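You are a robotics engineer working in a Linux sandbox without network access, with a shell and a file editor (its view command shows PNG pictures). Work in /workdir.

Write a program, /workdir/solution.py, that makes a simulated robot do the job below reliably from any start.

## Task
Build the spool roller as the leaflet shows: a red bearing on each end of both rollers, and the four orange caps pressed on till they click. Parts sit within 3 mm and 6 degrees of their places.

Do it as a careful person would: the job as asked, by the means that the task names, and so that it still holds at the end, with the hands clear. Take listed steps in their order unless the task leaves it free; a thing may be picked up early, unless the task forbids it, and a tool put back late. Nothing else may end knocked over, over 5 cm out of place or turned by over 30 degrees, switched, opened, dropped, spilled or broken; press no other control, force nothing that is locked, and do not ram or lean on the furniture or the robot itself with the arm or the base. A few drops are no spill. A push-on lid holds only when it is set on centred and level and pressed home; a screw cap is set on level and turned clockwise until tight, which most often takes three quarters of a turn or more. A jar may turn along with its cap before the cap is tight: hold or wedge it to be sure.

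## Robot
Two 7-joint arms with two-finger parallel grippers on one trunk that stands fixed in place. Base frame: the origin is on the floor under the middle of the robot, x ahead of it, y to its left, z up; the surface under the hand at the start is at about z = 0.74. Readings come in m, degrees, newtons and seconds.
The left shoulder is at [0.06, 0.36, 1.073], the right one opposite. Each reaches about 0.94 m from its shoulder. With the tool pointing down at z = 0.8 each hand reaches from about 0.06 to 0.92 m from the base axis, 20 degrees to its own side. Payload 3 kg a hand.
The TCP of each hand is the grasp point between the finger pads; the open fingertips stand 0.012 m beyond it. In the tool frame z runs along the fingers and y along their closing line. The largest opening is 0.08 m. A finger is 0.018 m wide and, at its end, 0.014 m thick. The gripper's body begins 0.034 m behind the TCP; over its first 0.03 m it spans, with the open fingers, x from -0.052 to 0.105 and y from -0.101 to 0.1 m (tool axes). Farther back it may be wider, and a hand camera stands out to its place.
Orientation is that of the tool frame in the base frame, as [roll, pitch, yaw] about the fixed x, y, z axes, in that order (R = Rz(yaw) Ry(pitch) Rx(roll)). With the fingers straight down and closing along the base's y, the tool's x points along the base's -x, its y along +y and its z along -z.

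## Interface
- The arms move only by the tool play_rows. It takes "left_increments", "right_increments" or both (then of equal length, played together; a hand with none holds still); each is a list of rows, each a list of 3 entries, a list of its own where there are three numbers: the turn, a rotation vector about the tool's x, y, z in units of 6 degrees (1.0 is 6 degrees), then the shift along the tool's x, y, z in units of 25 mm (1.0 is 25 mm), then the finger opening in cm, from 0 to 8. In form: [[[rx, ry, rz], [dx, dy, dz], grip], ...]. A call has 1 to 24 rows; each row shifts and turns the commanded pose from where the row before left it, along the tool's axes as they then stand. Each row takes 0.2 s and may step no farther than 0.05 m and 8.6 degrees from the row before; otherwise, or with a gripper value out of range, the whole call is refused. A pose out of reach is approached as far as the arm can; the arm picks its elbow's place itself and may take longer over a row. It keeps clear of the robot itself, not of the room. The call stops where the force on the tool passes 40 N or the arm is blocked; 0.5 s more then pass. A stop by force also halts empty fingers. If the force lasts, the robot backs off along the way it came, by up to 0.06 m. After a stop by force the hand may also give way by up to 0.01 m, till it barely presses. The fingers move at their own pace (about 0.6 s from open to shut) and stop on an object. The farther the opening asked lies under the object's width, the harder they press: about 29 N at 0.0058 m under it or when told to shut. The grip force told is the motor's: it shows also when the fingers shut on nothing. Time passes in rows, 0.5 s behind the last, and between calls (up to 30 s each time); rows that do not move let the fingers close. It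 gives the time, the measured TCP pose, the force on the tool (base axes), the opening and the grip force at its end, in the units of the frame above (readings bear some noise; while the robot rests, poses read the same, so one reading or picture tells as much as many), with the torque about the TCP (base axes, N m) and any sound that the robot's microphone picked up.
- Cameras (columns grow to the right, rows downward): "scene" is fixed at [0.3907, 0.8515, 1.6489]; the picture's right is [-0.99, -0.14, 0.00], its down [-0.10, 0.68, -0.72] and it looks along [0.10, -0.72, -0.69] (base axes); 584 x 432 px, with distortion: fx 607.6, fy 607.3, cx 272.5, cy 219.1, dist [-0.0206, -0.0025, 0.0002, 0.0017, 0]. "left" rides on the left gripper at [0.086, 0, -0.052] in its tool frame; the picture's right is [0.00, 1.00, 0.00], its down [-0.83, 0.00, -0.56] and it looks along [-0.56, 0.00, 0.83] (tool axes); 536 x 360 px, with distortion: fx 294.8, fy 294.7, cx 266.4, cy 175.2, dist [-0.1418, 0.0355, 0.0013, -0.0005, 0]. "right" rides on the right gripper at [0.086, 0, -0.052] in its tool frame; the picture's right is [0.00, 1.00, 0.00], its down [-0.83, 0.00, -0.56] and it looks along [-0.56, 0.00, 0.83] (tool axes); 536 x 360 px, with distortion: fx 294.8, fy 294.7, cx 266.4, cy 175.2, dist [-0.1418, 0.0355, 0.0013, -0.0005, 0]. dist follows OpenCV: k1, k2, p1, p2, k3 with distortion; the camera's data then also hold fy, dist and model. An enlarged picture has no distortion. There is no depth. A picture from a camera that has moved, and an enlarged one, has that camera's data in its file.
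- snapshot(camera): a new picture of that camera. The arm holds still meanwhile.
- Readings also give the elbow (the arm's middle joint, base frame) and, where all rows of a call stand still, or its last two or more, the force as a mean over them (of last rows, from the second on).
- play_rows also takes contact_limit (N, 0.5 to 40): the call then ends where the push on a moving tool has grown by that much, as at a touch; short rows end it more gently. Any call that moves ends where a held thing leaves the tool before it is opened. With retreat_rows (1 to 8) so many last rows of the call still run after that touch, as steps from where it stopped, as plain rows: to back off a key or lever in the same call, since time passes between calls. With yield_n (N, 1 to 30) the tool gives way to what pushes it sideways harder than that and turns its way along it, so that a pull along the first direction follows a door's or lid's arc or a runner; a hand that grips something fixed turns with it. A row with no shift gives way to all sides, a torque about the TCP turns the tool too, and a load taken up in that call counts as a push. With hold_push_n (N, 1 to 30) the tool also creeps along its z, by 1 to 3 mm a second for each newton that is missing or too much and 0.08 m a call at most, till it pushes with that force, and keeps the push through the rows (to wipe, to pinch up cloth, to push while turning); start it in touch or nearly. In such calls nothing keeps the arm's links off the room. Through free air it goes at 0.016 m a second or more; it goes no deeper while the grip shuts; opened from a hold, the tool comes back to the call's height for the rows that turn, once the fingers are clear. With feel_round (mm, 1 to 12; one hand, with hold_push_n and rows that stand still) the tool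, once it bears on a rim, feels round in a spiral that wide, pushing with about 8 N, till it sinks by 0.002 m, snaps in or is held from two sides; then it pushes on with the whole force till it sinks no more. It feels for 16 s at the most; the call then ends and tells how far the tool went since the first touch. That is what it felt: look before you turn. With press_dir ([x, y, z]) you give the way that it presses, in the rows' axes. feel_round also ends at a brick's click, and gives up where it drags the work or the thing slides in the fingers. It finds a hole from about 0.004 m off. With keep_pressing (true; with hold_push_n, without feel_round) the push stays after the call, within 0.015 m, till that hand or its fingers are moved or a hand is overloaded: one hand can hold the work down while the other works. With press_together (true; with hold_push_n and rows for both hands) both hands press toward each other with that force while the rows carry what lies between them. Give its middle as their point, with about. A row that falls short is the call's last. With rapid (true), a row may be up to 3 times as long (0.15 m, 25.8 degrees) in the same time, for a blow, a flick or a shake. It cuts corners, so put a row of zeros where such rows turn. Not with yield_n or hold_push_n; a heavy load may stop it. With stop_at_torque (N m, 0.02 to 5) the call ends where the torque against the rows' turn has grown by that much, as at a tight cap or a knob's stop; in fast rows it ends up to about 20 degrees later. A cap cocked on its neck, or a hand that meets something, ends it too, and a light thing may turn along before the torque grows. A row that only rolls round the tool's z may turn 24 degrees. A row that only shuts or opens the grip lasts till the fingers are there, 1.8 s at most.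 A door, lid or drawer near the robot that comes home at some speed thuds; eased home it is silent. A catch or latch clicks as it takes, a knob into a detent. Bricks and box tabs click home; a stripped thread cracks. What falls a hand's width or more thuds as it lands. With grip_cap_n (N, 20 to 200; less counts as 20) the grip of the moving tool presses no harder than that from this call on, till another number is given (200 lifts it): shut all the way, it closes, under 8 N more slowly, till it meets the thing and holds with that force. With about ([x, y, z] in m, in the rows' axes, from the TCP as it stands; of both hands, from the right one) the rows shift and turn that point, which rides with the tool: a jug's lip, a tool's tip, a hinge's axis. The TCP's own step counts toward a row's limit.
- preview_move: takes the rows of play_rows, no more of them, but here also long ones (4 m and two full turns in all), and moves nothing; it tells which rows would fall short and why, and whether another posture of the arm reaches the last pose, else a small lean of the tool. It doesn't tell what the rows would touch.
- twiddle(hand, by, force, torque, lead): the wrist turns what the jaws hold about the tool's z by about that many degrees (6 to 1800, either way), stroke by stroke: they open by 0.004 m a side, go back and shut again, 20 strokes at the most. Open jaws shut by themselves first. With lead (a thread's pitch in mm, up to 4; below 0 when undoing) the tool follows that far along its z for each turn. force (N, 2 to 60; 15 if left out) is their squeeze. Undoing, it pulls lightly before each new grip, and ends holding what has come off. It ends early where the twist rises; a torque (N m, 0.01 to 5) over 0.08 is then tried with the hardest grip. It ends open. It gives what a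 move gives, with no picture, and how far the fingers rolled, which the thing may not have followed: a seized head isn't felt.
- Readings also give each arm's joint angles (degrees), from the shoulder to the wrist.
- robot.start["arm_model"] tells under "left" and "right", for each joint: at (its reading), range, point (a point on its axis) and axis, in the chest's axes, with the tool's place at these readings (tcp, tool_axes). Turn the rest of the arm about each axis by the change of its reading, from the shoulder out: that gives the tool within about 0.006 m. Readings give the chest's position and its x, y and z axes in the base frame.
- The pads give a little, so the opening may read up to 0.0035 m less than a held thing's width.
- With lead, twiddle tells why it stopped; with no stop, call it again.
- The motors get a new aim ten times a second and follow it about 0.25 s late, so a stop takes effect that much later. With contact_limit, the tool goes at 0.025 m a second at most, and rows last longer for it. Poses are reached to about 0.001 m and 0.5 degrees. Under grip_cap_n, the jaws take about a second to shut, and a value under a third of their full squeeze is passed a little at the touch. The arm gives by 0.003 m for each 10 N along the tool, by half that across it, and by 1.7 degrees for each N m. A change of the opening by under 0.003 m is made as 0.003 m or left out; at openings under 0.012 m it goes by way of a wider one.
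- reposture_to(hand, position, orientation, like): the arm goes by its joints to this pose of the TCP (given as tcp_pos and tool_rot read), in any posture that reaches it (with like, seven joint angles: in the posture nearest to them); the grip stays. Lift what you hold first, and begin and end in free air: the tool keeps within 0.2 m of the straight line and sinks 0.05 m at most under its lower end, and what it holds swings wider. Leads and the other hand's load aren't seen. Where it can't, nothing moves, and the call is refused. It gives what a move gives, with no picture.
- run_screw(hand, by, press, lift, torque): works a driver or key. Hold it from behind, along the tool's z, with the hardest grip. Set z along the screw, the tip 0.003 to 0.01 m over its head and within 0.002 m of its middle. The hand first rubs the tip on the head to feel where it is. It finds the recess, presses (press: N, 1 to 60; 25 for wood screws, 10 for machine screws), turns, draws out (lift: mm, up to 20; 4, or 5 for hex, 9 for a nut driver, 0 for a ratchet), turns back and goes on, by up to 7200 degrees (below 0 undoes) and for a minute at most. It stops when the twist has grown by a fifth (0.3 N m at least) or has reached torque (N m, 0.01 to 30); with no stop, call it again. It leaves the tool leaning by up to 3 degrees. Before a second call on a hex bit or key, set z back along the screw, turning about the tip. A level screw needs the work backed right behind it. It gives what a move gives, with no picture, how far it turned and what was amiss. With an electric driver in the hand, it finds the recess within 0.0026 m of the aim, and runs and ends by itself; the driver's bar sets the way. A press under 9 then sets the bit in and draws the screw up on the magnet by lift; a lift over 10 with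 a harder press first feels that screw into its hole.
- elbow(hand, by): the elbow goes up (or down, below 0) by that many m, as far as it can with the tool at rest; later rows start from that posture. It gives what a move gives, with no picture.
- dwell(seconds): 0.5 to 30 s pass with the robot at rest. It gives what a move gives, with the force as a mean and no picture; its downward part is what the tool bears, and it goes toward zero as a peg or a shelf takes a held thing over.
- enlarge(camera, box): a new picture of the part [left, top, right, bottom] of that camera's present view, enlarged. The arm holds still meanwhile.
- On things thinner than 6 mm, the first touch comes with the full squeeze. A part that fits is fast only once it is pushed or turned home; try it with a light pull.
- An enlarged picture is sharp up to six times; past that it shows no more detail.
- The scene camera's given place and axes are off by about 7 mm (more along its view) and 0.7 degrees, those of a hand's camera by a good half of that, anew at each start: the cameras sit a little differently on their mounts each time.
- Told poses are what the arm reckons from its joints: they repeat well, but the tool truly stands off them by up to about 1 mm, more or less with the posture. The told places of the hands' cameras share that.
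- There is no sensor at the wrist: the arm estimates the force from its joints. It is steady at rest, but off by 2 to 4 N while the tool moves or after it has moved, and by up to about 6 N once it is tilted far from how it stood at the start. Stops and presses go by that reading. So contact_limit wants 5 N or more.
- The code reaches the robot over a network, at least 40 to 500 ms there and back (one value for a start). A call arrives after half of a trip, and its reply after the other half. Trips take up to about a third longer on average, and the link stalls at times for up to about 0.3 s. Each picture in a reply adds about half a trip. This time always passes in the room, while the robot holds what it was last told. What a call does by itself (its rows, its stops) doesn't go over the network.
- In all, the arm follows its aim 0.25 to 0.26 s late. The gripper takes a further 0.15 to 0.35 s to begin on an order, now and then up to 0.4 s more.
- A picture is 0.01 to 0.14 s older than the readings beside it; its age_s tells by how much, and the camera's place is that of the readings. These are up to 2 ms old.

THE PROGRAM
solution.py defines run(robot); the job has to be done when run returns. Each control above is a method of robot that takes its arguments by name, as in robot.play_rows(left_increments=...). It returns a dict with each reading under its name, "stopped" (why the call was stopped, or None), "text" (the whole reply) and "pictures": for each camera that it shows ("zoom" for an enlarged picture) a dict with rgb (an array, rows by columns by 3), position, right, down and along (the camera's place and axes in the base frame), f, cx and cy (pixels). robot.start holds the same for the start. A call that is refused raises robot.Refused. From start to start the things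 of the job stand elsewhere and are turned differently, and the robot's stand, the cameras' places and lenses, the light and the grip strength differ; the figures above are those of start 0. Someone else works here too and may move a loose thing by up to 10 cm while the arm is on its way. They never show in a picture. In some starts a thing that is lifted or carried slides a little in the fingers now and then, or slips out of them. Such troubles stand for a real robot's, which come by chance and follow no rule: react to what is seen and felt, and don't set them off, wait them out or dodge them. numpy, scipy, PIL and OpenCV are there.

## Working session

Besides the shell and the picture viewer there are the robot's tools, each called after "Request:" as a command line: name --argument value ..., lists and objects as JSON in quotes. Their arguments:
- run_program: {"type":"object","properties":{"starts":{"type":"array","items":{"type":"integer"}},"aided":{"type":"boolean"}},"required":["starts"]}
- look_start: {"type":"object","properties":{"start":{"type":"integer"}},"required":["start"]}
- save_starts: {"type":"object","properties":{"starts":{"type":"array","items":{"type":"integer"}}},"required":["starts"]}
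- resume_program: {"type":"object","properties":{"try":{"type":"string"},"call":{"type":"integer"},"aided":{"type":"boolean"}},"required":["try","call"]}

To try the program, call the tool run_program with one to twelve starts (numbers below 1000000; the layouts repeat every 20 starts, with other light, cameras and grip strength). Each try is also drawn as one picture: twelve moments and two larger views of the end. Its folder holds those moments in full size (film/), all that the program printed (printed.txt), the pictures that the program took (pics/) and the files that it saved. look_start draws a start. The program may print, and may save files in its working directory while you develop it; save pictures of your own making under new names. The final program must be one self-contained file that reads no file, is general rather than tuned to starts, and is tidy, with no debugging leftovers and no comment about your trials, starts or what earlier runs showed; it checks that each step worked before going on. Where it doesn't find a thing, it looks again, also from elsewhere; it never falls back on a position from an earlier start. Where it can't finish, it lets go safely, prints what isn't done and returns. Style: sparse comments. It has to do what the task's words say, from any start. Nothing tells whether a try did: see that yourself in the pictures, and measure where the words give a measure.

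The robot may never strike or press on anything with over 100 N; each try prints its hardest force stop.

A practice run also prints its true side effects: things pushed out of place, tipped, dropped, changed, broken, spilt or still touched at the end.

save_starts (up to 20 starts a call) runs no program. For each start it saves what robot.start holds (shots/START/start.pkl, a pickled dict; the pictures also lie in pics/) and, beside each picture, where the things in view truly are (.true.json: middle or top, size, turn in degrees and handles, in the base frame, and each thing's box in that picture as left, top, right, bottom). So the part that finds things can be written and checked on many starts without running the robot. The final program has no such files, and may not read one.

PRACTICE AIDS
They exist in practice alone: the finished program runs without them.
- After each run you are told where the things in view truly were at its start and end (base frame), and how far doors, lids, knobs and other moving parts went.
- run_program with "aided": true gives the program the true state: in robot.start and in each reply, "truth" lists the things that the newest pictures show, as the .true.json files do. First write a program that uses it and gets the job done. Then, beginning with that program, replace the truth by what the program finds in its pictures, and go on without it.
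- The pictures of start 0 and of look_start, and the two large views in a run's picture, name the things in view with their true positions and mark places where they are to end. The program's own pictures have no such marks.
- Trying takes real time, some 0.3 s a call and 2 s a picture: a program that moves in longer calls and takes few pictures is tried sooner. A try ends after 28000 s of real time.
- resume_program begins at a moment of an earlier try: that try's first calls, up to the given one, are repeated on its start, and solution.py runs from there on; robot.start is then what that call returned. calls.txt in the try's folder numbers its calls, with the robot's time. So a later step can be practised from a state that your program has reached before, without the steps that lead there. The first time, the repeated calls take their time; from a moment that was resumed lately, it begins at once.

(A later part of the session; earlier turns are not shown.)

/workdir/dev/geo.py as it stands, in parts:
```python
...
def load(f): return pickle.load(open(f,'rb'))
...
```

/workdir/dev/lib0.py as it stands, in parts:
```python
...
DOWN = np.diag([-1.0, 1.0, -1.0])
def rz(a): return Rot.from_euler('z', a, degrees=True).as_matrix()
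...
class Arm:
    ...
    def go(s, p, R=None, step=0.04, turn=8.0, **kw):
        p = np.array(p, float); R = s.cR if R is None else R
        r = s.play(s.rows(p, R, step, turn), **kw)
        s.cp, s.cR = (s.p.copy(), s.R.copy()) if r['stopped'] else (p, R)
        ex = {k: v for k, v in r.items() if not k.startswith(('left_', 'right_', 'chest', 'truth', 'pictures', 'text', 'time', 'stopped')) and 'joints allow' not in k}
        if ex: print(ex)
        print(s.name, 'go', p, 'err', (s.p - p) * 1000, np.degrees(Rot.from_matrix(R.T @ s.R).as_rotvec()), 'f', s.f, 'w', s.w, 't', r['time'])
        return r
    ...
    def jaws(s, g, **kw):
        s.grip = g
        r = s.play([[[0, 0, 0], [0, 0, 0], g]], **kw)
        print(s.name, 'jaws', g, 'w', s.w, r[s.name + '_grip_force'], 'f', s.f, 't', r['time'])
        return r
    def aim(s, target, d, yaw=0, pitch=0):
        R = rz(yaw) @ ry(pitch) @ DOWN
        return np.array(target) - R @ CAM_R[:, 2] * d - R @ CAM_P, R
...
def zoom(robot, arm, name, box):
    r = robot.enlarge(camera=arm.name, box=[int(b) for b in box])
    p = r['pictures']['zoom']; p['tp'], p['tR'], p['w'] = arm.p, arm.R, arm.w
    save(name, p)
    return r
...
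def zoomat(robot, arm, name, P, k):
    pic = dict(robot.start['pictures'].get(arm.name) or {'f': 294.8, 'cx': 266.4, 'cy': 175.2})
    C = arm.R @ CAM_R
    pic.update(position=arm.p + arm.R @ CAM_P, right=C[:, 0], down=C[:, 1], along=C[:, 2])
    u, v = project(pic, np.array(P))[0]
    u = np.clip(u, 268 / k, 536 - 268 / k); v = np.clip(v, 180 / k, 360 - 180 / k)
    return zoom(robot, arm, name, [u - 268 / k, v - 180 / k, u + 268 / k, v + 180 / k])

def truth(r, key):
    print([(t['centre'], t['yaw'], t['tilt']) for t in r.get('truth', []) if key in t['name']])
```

View /workdir/pics/m.png

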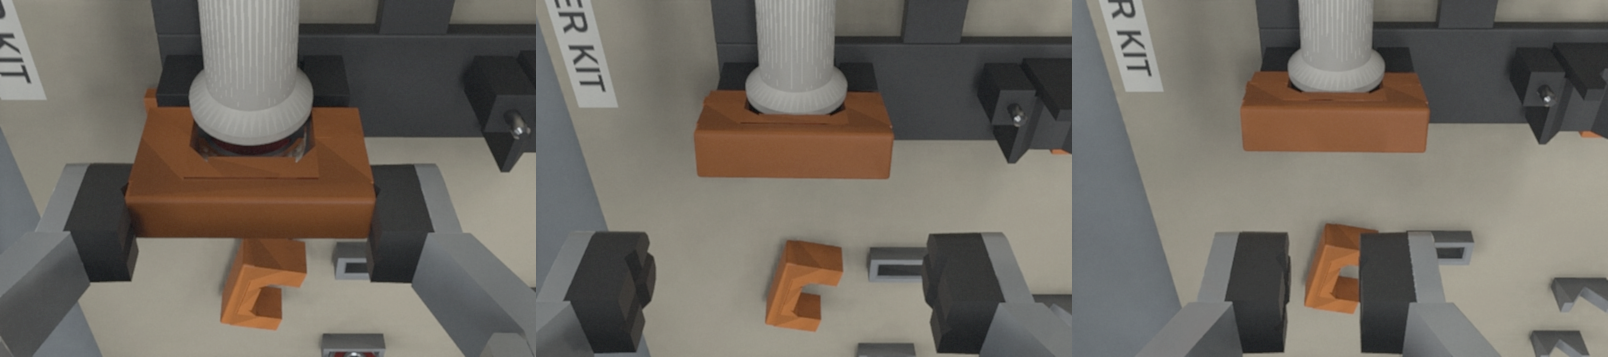

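```bash
cd /workdir; cat > dev/exp6.py <<'EOF'
def run(robot):
    L, R = Arm(robot, 'left'), Arm(robot, 'right')
    L.grip = 0
    L.go(L.cp + [-0.0003, -0.0018, 0.003])
    L.go(L.cp + [0, 0, -0.005], step=0.002)
    for i in range(12):
        r = L.go(L.cp + [0, 0, -0.0015], step=0.002)
        print(L.p)
        if L.f[2] > 30: break
    truth(zoomat(robot, L, 'a0', L.p + [0, 0, -0.02], 1.8), 'cap')
    L.go(L.p + [0, 0, 0.000])
    L.go(L.p + [0, 0, 0.005]); print(L.p)
    L.go(L.p + [0, 0, 0.000])
    L.jaws(5.8)
    L.go(L.p + [0, 0, 0.03])
    truth(zoomat(robot, L, 'a1', L.p + [0, 0, -0.04], 1.8), 'cap')
EOF
sed -i 's/if ex: print(ex)/ex.pop("stops so far", 0); ex and print(ex)/' dev/lib0.py; cat dev/lib0.py dev/exp6.py > solution.py
```

```text
(no output)
```

Request:
resume_program --try "006_start0" --call 82 --aided true

```text
start 0: the program ran to its end; ended at 111 s after 21 calls; force stops 0; side effects: none; picture: runs/008_start0/film.png
truly, at the start (base frame, m): white roller middle [0.66, 0.125, 0.771], turned -178.0 degrees; white roller middle [0.66, -0.285, 0.771], turned -178.0 degrees; red ball bearing middle [0.585, 0.07, 0.765], turned -180.0 degrees; red ball bearing middle [0.585, 0.15, 0.765], turned -180.0 degrees; red ball bearing middle [0.585, -0.23, 0.765], turned -180.0 degrees; red ball bearing middle [0.585, -0.31, 0.765], turned -180.0 degrees; orange bearing cap middle [0.452, 0.064, 0.757], turned -158.0 degrees; orange bearing cap middle [0.489, 0.222, 0.758], turned 58.0 degrees; orange bearing cap middle [0.537, -0.241, 0.758], turned 161.0 degrees; orange bearing cap middle [0.486, -0.316, 0.758], turned -37.0 degrees; black roller frame middle [0.58, -0.08, 0.769], turned -90.0 degrees; spool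 roller kit board middle [0.58, -0.08, 0.753], turned -90.0 degrees
truly, at the end (base frame, m): white roller middle [0.66, 0.125, 0.771], turned -154.0 degrees; white roller middle [0.538, -0.079, 0.78], turned 180.0 degrees; red ball bearing middle [0.585, 0.07, 0.765], turned -114.0 degrees; red ball bearing middle [0.585, 0.15, 0.765], turned -114.0 degrees; red ball bearing middle [0.537, -0.129, 0.78], turned -155.0 degrees; red ball bearing middle [0.585, -0.31, 0.765], turned -115.0 degrees; orange bearing cap middle [0.452, 0.064, 0.757], turned -158.0 degrees; orange bearing cap middle [0.489, 0.222, 0.758], turned 59.0 degrees; orange bearing cap middle [0.54, -0.243, 0.758], turned 166.0 degrees; orange bearing cap middle [0.538, -0.129, 0.788], turned -90.0 degrees; black roller frame middle [0.58, -0.08, 0.769], turned -90.0 degrees; spool roller kit board middle [0.58, -0.08, 0.753], turned -90.0 degrees; leaflet middle [0.876, -0.1, 0.873], turned -106.0 degrees
6 -0.1 -0.1] [-0.     -0.2     0.0003] f [2.5 1.2 1.2] w 0.0473 t 95.9
[ 0.5378 -0.1307  0.8031]
left go [ 0.5384 -0.1306  0.8017] err [-0.6 -0.1  0.9] [-0.1    -0.2     0.0002] f [2.7 0.2 2.5] w 0.0473 t 96.7
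[ 0.5378 -0.1307  0.8026]
left go [ 0.5384 -0.1306  0.8002] err [-0.6 -0.2  0.9] [-0.0998 -0.1999  0.1002] f [ 2.7 -0.5  3. ] w 0.0473 t 97.6
[ 0.5378 -0.1308  0.8011]
left go [ 0.5384 -0.1306  0.7987] err [-0.6 -0.2  2.3] [-0.0999 -0.0999  0.1001] f [2.  0.3 5.3] w 0.0473 t 98.4
[ 0.5378 -0.1308  0.801 ]
left go [ 0.5384 -0.1306  0.7972] err [-0.5 -0.2  3.8] [-0.1    -0.1     0.0001] f [0.7 1.6 9.4] w 0.0473 t 99.3
[ 0.5379 -0.1308  0.801 ]
left go [ 0.5384 -0.1306  0.7957] err [-0.4 -0.2  5.2] [-0.1    -0.1     0.0001] f [ 0.2  2.2 11.5] w 0.0473 t 100.2
[ 0.538  -0.1308  0.8009]
left go [ 0.5384 -0.1306  0.7942] err [-0.1 -0.2  6.7] [-0.1    -0.1     0.0001] f [-0.8  3.2 15.4] w 0.0473 t 101.0
[ 0.5383 -0.1308  0.8009]
left go [ 0.5384 -0.1306  0.7927] err [-0.1 -0.3  8.1] [-0.2 -0.2 -0. ] f [ 0.3  3.7 17. ] w 0.0473 t 101.9
[ 0.5383 -0.1309  0.8008]
left go [ 0.5384 -0.1306  0.7912] err [-0.1 -0.4  9.6] [-0.2 -0.1  0. ] f [-0.9  4.7 21.1] w 0.0473 t 102.8
[ 0.5383 -0.131   0.8008]
left go [ 0.5384 -0.1306  0.7897] err [-0.1 -0.6 10.9] [-0.2 -0.2 -0. ] f [-1.4  5.2 22.9] w 0.0473 t 103.7
[ 0.5383 -0.1312  0.8006]
{'heard': 'snap'}
left go [ 0.5384 -0.1306  0.7882] err [-0.3 -0.6 11.5] [ 0.     -0.1     0.0002] f [-4.2  6.5 26. ] w 0.0473 t 104.5
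[ 0.5381 -0.1312  0.7997]
left go [ 0.5384 -0.1306  0.7867] err [-0.2 -0.6 13. ] [ 0.     -0.1     0.0002] f [-4.7  7.3 28.3] w 0.0473 t 105.4
[ 0.5382 -0.1312  0.7997]
[([0.452, 0.064, 0.757], -158.0, 90), ([0.489, 0.222, 0.758], 65.0, 90), ([0.54, -0.243, 0.758], 170.0, 90), ([0.538, -0.129, 0.787], -90.0, 0)]
{'heard': 'pop'}
left go [ 0.5382 -0.1312  0.7997] err [-0.6  0.2 -0.1] [-0.0999 -0.0999  0.1001] f [3.8 0.9 2. ] w 0.0473 t 106.5
left go [ 0.5376 -0.131   0.8046] err [-0.4  0.2  0. ] [-0.1998 -0.2     0.1   ] f [ 5.2 -1.8 -0.5] w 0.0473 t 107.4
[ 0.5372 -0.1308  0.8046]
left go [ 0.5372 -0.1308  0.8046] err [ 0.   0.  -0.1] [-0.1998 -0.2     0.1   ] f [ 4.7 -1.4 -0.5] w 0.0473 t 108.3
left jaws 5.8 w 0.0583 0.0 f [ 1.4  1.9 -0.1] t 109.9
left go [ 0.5373 -0.1308  0.8343] err [-1.2  1.  -0.6] [-0.1997 -0.2     0.2   ] f [-0.8  1.  -0.5] w 0.0583 t 110.8
[([0.452, 0.064, 0.757], -158.0, 90), ([0.489, 0.222, 0.758], 59.0, 90), ([0.54, -0.243, 0.758], 166.0, 90), ([0.538, -0.129, 0.788], -90.0, 0)]
```

```bash
cd /workdir; cat > dev/exp6.py <<'EOF'
def run(robot):
    L, R = Arm(robot, 'left'), Arm(robot, 'right')
    L.grip = 0
    L.go(L.cp + [-0.0003, -0.0018, 0.003])
    L.go(L.cp + [0, 0, -0.011], step=0.002)
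    z = L.p.copy()
    L.go(z - [0, 0, 0.001], step=0.002)
    L.jaws(5.8)
    L.go(z + [0, 0, 0.02])
    L.jaws(2.0)
    L.go(z + [0, 0, 0.014])
    r = L.go(z + [0, 0, -0.008], step=0.003, contact_limit=33)
    print(r['text'][-200:])
    L.go(z + [0, 0, 0.02])
    truth(zoomat(robot, L, 'a0', L.p + [0, 0, -0.03], 1.8), 'cap')
    L.jaws(5.8)
    L.go(z)
    L.jaws(0)
    for i in range(10):
        r = L.go(L.cp + [0, 0, 0.0012], step=0.002)
        print(L.p)
        if 'heard' in r: break
EOF
cat dev/lib0.py dev/exp6.py > solution.py
```

```text
(no output)
```

Request:
resume_program --try "006_start0" --call 82 --aided true

```text
start 0: the program ran to its end; ended at 117 s after 23 calls; force stops 0; side effects: roller cap3 is still touched; picture: runs/009_start0/film.png
truly, at the start (base frame, m): white roller middle [0.66, 0.125, 0.771], turned -178.0 degrees; white roller middle [0.66, -0.285, 0.771], turned -178.0 degrees; red ball bearing middle [0.585, 0.07, 0.765], turned -180.0 degrees; red ball bearing middle [0.585, 0.15, 0.765], turned -180.0 degrees; red ball bearing middle [0.585, -0.23, 0.765], turned -180.0 degrees; red ball bearing middle [0.585, -0.31, 0.765], turned -180.0 degrees; orange bearing cap middle [0.452, 0.064, 0.757], turned -158.0 degrees; orange bearing cap middle [0.489, 0.222, 0.758], turned 58.0 degrees; orange bearing cap middle [0.537, -0.241, 0.758], turned 161.0 degrees; orange bearing cap middle [0.486, -0.316, 0.758], turned -37.0 degrees; black roller frame middle [0.58, -0.08, 0.769], turned -90.0 degrees; spool roller kit board middle [0.58, -0.08, 0.753], turned -90.0 degrees
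truly, at the end (base frame, m): white roller middle [0.66, 0.125, 0.771], turned -159.0 degrees; white roller middle [0.538, -0.078, 0.79], turned -178.0 degrees; red ball bearing middle [0.585, 0.07, 0.765], turned -152.0 degrees; red ball bearing middle [0.585, 0.15, 0.765], turned -152.0 degrees; red ball bearing middle [0.538, -0.128, 0.791], turned -109.0 degrees; red ball bearing middle [0.585, -0.31, 0.765], turned -152.0 degrees; orange bearing cap middle [0.452, 0.064, 0.757], turned -158.0 degrees; orange bearing cap middle [0.489, 0.222, 0.758], turned 58.0 degrees; orange bearing cap middle [0.54, -0.243, 0.758], turned 166.0 degrees; orange bearing cap middle [0.538, -0.129, 0.798], turned -90.0 degrees; black roller frame middle [0.58, -0.08, 0.78], turned -90.0 degrees; spool roller kit board middle [0.58, -0.08, 0.753], turned -90.0 degrees; leaflet middle [0.876, -0.1, 0.873], turned -106.0 degrees
0.5
left go [ 0.5381 -0.1307  0.8151] err [-0.6  0.5  0.6] [-0.2 -0.2 -0. ] f [1.2 1.  3.4] w 0.0203 t 101.3
STOP stopped in row 8 (left hand): the force on the tool changed by as much as was asked; the commanded pose now lies on the row's line, as far along as the tool got
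{'heard': 'snap'}
left go [ 0.5381 -0.1307  0.7931] err [ 0.4 -0.4 18.1] [-0.1    -0.1     0.0001] f [0.1 4.1 3.6] w 0.0206 t 103.8
ap
stops so far: 1, the hardest at 40 N
stopped in row 8 (left hand): the force on the tool changed by as much as was asked; the commanded pose now lies on the row's line, as far along as the tool got
left go [ 0.5381 -0.1307  0.8211] err [-0.4  0.5 -1.3] [ 0.  -0.1  0. ] f [1. 2. 0.] w 0.0203 t 104.6
[([0.452, 0.064, 0.757], -158.0, 90), ([0.489, 0.222, 0.758], 59.0, 90), ([0.54, -0.243, 0.758], 166.0, 90), ([0.538, -0.129, 0.787], -90.0, 0)]
left jaws 5.8 w 0.0583 0.1 f [1. 2. 0.] t 106.2
left go [ 0.5381 -0.1307  0.8011] err [-0.1 -0.3  0. ] [-0.0997 -0.1001  0.0999] f [1.4 0.7 0.2] w 0.0583 t 107.1
left jaws 0 w 0.0473 29.4 f [ 1.1  0.6 -0.1] t 108.6
left go [ 0.5381 -0.1307  0.8023] err [-0.5  0.2 -1.5] [ 0.0003 -0.1     0.1   ] f [ 1.2  0.5 -1.8] w 0.0473 t 109.5
[ 0.5376 -0.1305  0.8008]
left go [ 0.5381 -0.1307  0.8035] err [-0.5 -0.2 -1.4] [ 0.1004 -0.2999  0.1003] f [ 1.5  0.  -3.6] w 0.0473 t 110.4
[ 0.5376 -0.1309  0.8021]
left go [ 0.5381 -0.1307  0.8047] err [-0.3  0.  -1.4] [ 0.1004 -0.2999  0.1003] f [ 1.3 -0.1 -3.8] w 0.0473 t 111.2
[ 0.5378 -0.1307  0.8033]
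left go [ 0.5381 -0.1307  0.8059] err [-0.2 -0.2 -1.3] [ 0.1004 -0.2999  0.1003] f [ 1.3 -0.5 -4.2] w 0.0473 t 112.1
[ 0.5379 -0.1309  0.8046]
left go [ 0.5381 -0.1307  0.8071] err [-0.3 -0.2 -1.2] [ 0.1004 -0.2999  0.1003] f [ 0.9 -0.8 -4.8] w 0.0473 t 113.0
[ 0.5378 -0.1309  0.8059]
left go [ 0.5381 -0.1307  0.8083] err [-0.5 -0.3 -1.4] [ 0.1004 -0.2999  0.1003] f [ 1.2 -0.7 -5.3] w 0.0473 t 113.8
[ 0.5376 -0.131   0.8069]
left go [ 0.5381 -0.1307  0.8095] err [ 0.7 -0.4 -1.6] [ 0.1004 -0.2999  0.1003] f [ 1.  -0.4 -5.6] w 0.0473 t 114.7
[ 0.5388 -0.1311  0.8079]
left go [ 0.5381 -0.1307  0.8107] err [ 0.6 -0.3 -1.6] [ 0.1004 -0.2999  0.1003] f [ 1.7 -0.7 -5.5] w 0.0473 t 115.6
[ 0.5387 -0.131   0.8091]
left go [ 0.5381 -0.1307  0.8119] err [ 0.1  0.2 -1.2] [ 0.1004 -0.2999  0.1003] f [ 2.2 -1.1 -4.8] w 0.0473 t 116.5
[ 0.5382 -0.1305  0.8107]
left go [ 0.5381 -0.1307  0.8131] err [ 0.1  0.1 -1.3] [ 0.1004 -0.2999  0.1003] f [ 2.2 -0.7 -5.4] w 0.0473 t 117.3
[ 0.5382 -0.1306  0.8118]
```

```bash
cd /workdir/runs/009_start0; cut -c1-220 printed.txt; cd ../..; python3 -c "
import json
for s in range(20):
    T={}
    for c in ['scene','left','right']:
        for t in json.load(open(f'shots/{s}/pics/000_{c}.true.json'))['things']: T[t['name']]=t
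    f=T['black roller frame']['centre']
    print(s,[(n[:5],round(t['centre'][0]-f[0],3),round(t['centre'][1]-f[1],3),t.get('yaw')) for n,t in T.items() if not any(k in n for k in ('roller','bearing'))])
"
```

```text
left go [ 0.5384 -0.1306  0.8097] err [-0.8  0.2 -0.4] [0. 0. 0.] f [ 2.8  1.9 -0.5] w 0.0473 t 93.7
left go [ 0.5384 -0.1306  0.7987] err [-0.3 -0.1  2.4] [-0.1    -0.1     0.0001] f [2.2 0.7 6. ] w 0.0473 t 95.6
left go [ 0.5381 -0.1307  0.8001] err [-0.2  0.   1.1] [-0.2 -0.2 -0. ] f [ 4.7 -0.2  3.5] w 0.0473 t 96.5
left jaws 5.8 w 0.0583 0.0 f [2.3 2.8 2. ] t 98.2
left go [ 0.5381 -0.1307  0.8211] err [-1.7  0.3  0.1] [-0.0998 -0.1999  0.1002] f [ 1.9  2.1 -1.1] w 0.0583 t 99.0
left jaws 2.0 w 0.0203 0.1 f [ 1.3  1.9 -0.6] t 100.5
left go [ 0.5381 -0.1307  0.8151] err [-0.6  0.5  0.6] [-0.2 -0.2 -0. ] f [1.2 1.  3.4] w 0.0203 t 101.3
STOP stopped in row 8 (left hand): the force on the tool changed by as much as was asked; the commanded pose now lies on the row's line, as far along as the tool got
{'heard': 'snap'}
left go [ 0.5381 -0.1307  0.7931] err [ 0.4 -0.4 18.1] [-0.1    -0.1     0.0001] f [0.1 4.1 3.6] w 0.0206 t 103.8
ap
stops so far: 1, the hardest at 40 N
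stopped in row 8 (left hand): the force on the tool changed by as much as was asked; the commanded pose now lies on the row's line, as far along as the tool got
left go [ 0.5381 -0.1307  0.8211] err [-0.4  0.5 -1.3] [ 0.  -0.1  0. ] f [1. 2. 0.] w 0.0203 t 104.6
[([0.452, 0.064, 0.757], -158.0, 90), ([0.489, 0.222, 0.758], 59.0, 90), ([0.54, -0.243, 0.758], 166.0, 90), ([0.538, -0.129, 0.787], -90.0, 0)]
left jaws 5.8 w 0.0583 0.1 f [1. 2. 0.] t 106.2
left go [ 0.5381 -0.1307  0.8011] err [-0.1 -0.3  0. ] [-0.0997 -0.1001  0.0999] f [1.4 0.7 0.2] w 0.0583 t 107.1
left jaws 0 w 0.0473 29.4 f [ 1.1  0.6 -0.1] t 108.6
left go [ 0.5381 -0.1307  0.8023] err [-0.5  0.2 -1.5] [ 0.0003 -0.1     0.1   ] f [ 1.2  0.5 -1.8] w 0.0473 t 109.5
[ 0.5376 -0.1305  0.8008]
left go [ 0.5381 -0.1307  0.8035] err [-0.5 -0.2 -1.4] [ 0.1004 -0.2999  0.1003] f [ 1.5  0.  -3.6] w 0.0473 t 110.4
[ 0.5376 -0.1309  0.8021]
left go [ 0.5381 -0.1307  0.8047] err [-0.3  0.  -1.4] [ 0.1004 -0.2999  0.1003] f [ 1.3 -0.1 -3.8] w 0.0473 t 111.2
[ 0.5378 -0.1307  0.8033]
left go [ 0.5381 -0.1307  0.8059] err [-0.2 -0.2 -1.3] [ 0.1004 -0.2999  0.1003] f [ 1.3 -0.5 -4.2] w 0.0473 t 112.1
[ 0.5379 -0.1309  0.8046]
left go [ 0.5381 -0.1307  0.8071] err [-0.3 -0.2 -1.2] [ 0.1004 -0.2999  0.1003] f [ 0.9 -0.8 -4.8] w 0.0473 t 113.0
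[ 0.5378 -0.1309  0.8059]
left go [ 0.5381 -0.1307  0.8083] err [-0.5 -0.3 -1.4] [ 0.1004 -0.2999  0.1003] f [ 1.2 -0.7 -5.3] w 0.0473 t 113.8
[ 0.5376 -0.131   0.8069]
left go [ 0.5381 -0.1307  0.8095] err [ 0.7 -0.4 -1.6] [ 0.1004 -0.2999  0.1003] f [ 1.  -0.4 -5.6] w 0.0473 t 114.7
[ 0.5388 -0.1311  0.8079]
left go [ 0.5381 -0.1307  0.8107] err [ 0.6 -0.3 -1.6] [ 0.1004 -0.2999  0.1003] f [ 1.7 -0.7 -5.5] w 0.0473 t 115.6
[ 0.5387 -0.131   0.8091]
left go [ 0.5381 -0.1307  0.8119] err [ 0.1  0.2 -1.2] [ 0.1004 -0.2999  0.1003] f [ 2.2 -1.1 -4.8] w 0.0473 t 116.5
[ 0.5382 -0.1305  0.8107]
left go [ 0.5381 -0.1307  0.8131] err [ 0.1  0.1 -1.3] [ 0.1004 -0.2999  0.1003] f [ 2.2 -0.7 -5.4] w 0.0473 t 117.3
[ 0.5382 -0.1306  0.8118]
0 []
1 [('leafl', 0.286, 0.004, -95.0), ('blue ', 0.184, 0.445, None)]
2 [('leafl', 0.286, -0.113, -102.0), ('blue ', 0.184, 0.445, None)]
3 [('leafl', 0.292, 0.087, -82.0), ('blue ', 0.184, 0.445, None)]
4 [('leafl', 0.265, -0.08, -93.0), ('blue ', 0.184, 0.445, None)]
5 [('blue ', 0.184, 0.445, None), ('leafl', 0.294, -0.055, -84.0)]
6 [('leafl', 0.3, -0.037, -93.0), ('blue ', 0.184, 0.445, None)]
7 [('leafl', 0.286, -0.05, -80.0), ('blue ', 0.184, 0.445, None)]
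8 [('leafl', 0.286, 0.124, -96.0), ('blue ', 0.184, 0.445, None)]
9 [('blue ', 0.184, 0.445, None), ('leafl', 0.287, 0.07, -97.0)]
10 [('leafl', 0.275, 0.057, -88.0), ('blue ', 0.184, 0.445, None)]
11 [('blue ', 0.184, 0.445, None), ('leafl', 0.281, 0.092, -101.0)]
12 [('blue ', 0.184, 0.445, None), ('leafl', 0.303, 0.015, -93.0)]
13 [('blue ', 0.184, 0.445, None), ('leafl', 0.302, -0.015, -89.0)]
14 [('blue ', 0.184, 0.445, None), ('leafl', 0.288, 0.038, -84.0)]
15 [('blue ', 0.184, 0.445, None), ('leafl', 0.27, 0.071, -82.0)]
16 [('blue ', 0.184, 0.445, None), ('leafl', 0.297, -0.112, -105.0)]
17 [('blue ', 0.184, 0.445, None), ('leafl', 0.263, 0.014, -93.0)]
18 [('leafl', 0.256, -0.119, -87.0), ('blue ', 0.184, 0.445, None)]
19 [('leafl', 0.279, -0.091, -86.0), ('blue ', 0.184, 0.445, None)]
```

```bash
cd /workdir; cat > dev/exp7.py <<'EOF'
def run(robot):
    import pickle
    L, R = Arm(robot, 'left'), Arm(robot, 'right')
    K = np.array([t['centre'] for t in robot.start['truth'] if 'frame' in t['name']][0]); K[2] = 0.752
    k = lambda *a: K + np.array(a) / 1000
    T = {}
    def keep(r):
        for t in r['truth']: T[(t['name'], tuple(t['centre']))] = t
    L.go([0.45, 0.45, 1.05]); R.go([0.45, -0.45, 1.05])
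    for A, s in ((L, 1), (R, -1)):
        n = A.name[0]
        A.go(*A.aim(k(-20, s * 170, 0), 0.33, 0, 22))
        keep(zoom(robot, A, n + 'A', [0, 0, 536, 360]))
        A.go(*A.aim(k(0, 0, 0), 0.22, 0, 5))
        keep(zoom(robot, A, n + 'D', [0, 0, 536, 360]))
        A.go(*A.aim(k(0, 0, 0), 0.22, -s * 90, 5))
        keep(zoom(robot, A, n + 'C', [0, 0, 536, 360]))
        A.go(*A.aim(k(-20, s * 215, 0), 0.29, -s * 90, 0))
        keep(zoom(robot, A, n + 'B', [0, 0, 536, 360]))
        A.go(k(-20, s * 150, 70), rz(-s * 90) @ DOWN)
        keep(zoom(robot, A, n + 'F', [100, 136, 434, 360]))
        A.jaws(2.5)
        keep(zoom(robot, A, n + 'G', [186, 240, 346, 347]))
        A.grip = 8
        A.go([0.45, s * 0.45, 1.05], rz(-s * 45) @ DOWN)
    pickle.dump((K, list(T.values())), open('truth.pkl', 'wb'))
EOF
cat dev/lib0.py dev/exp7.py | sed "s/^        print(s.name, 'go'/        if abs(s.p-p).max()>0.002: print(s.name, 'go'/; s/^        print(s.name, 'jaws'.*//" > solution.py
```

```text
(no output)
```

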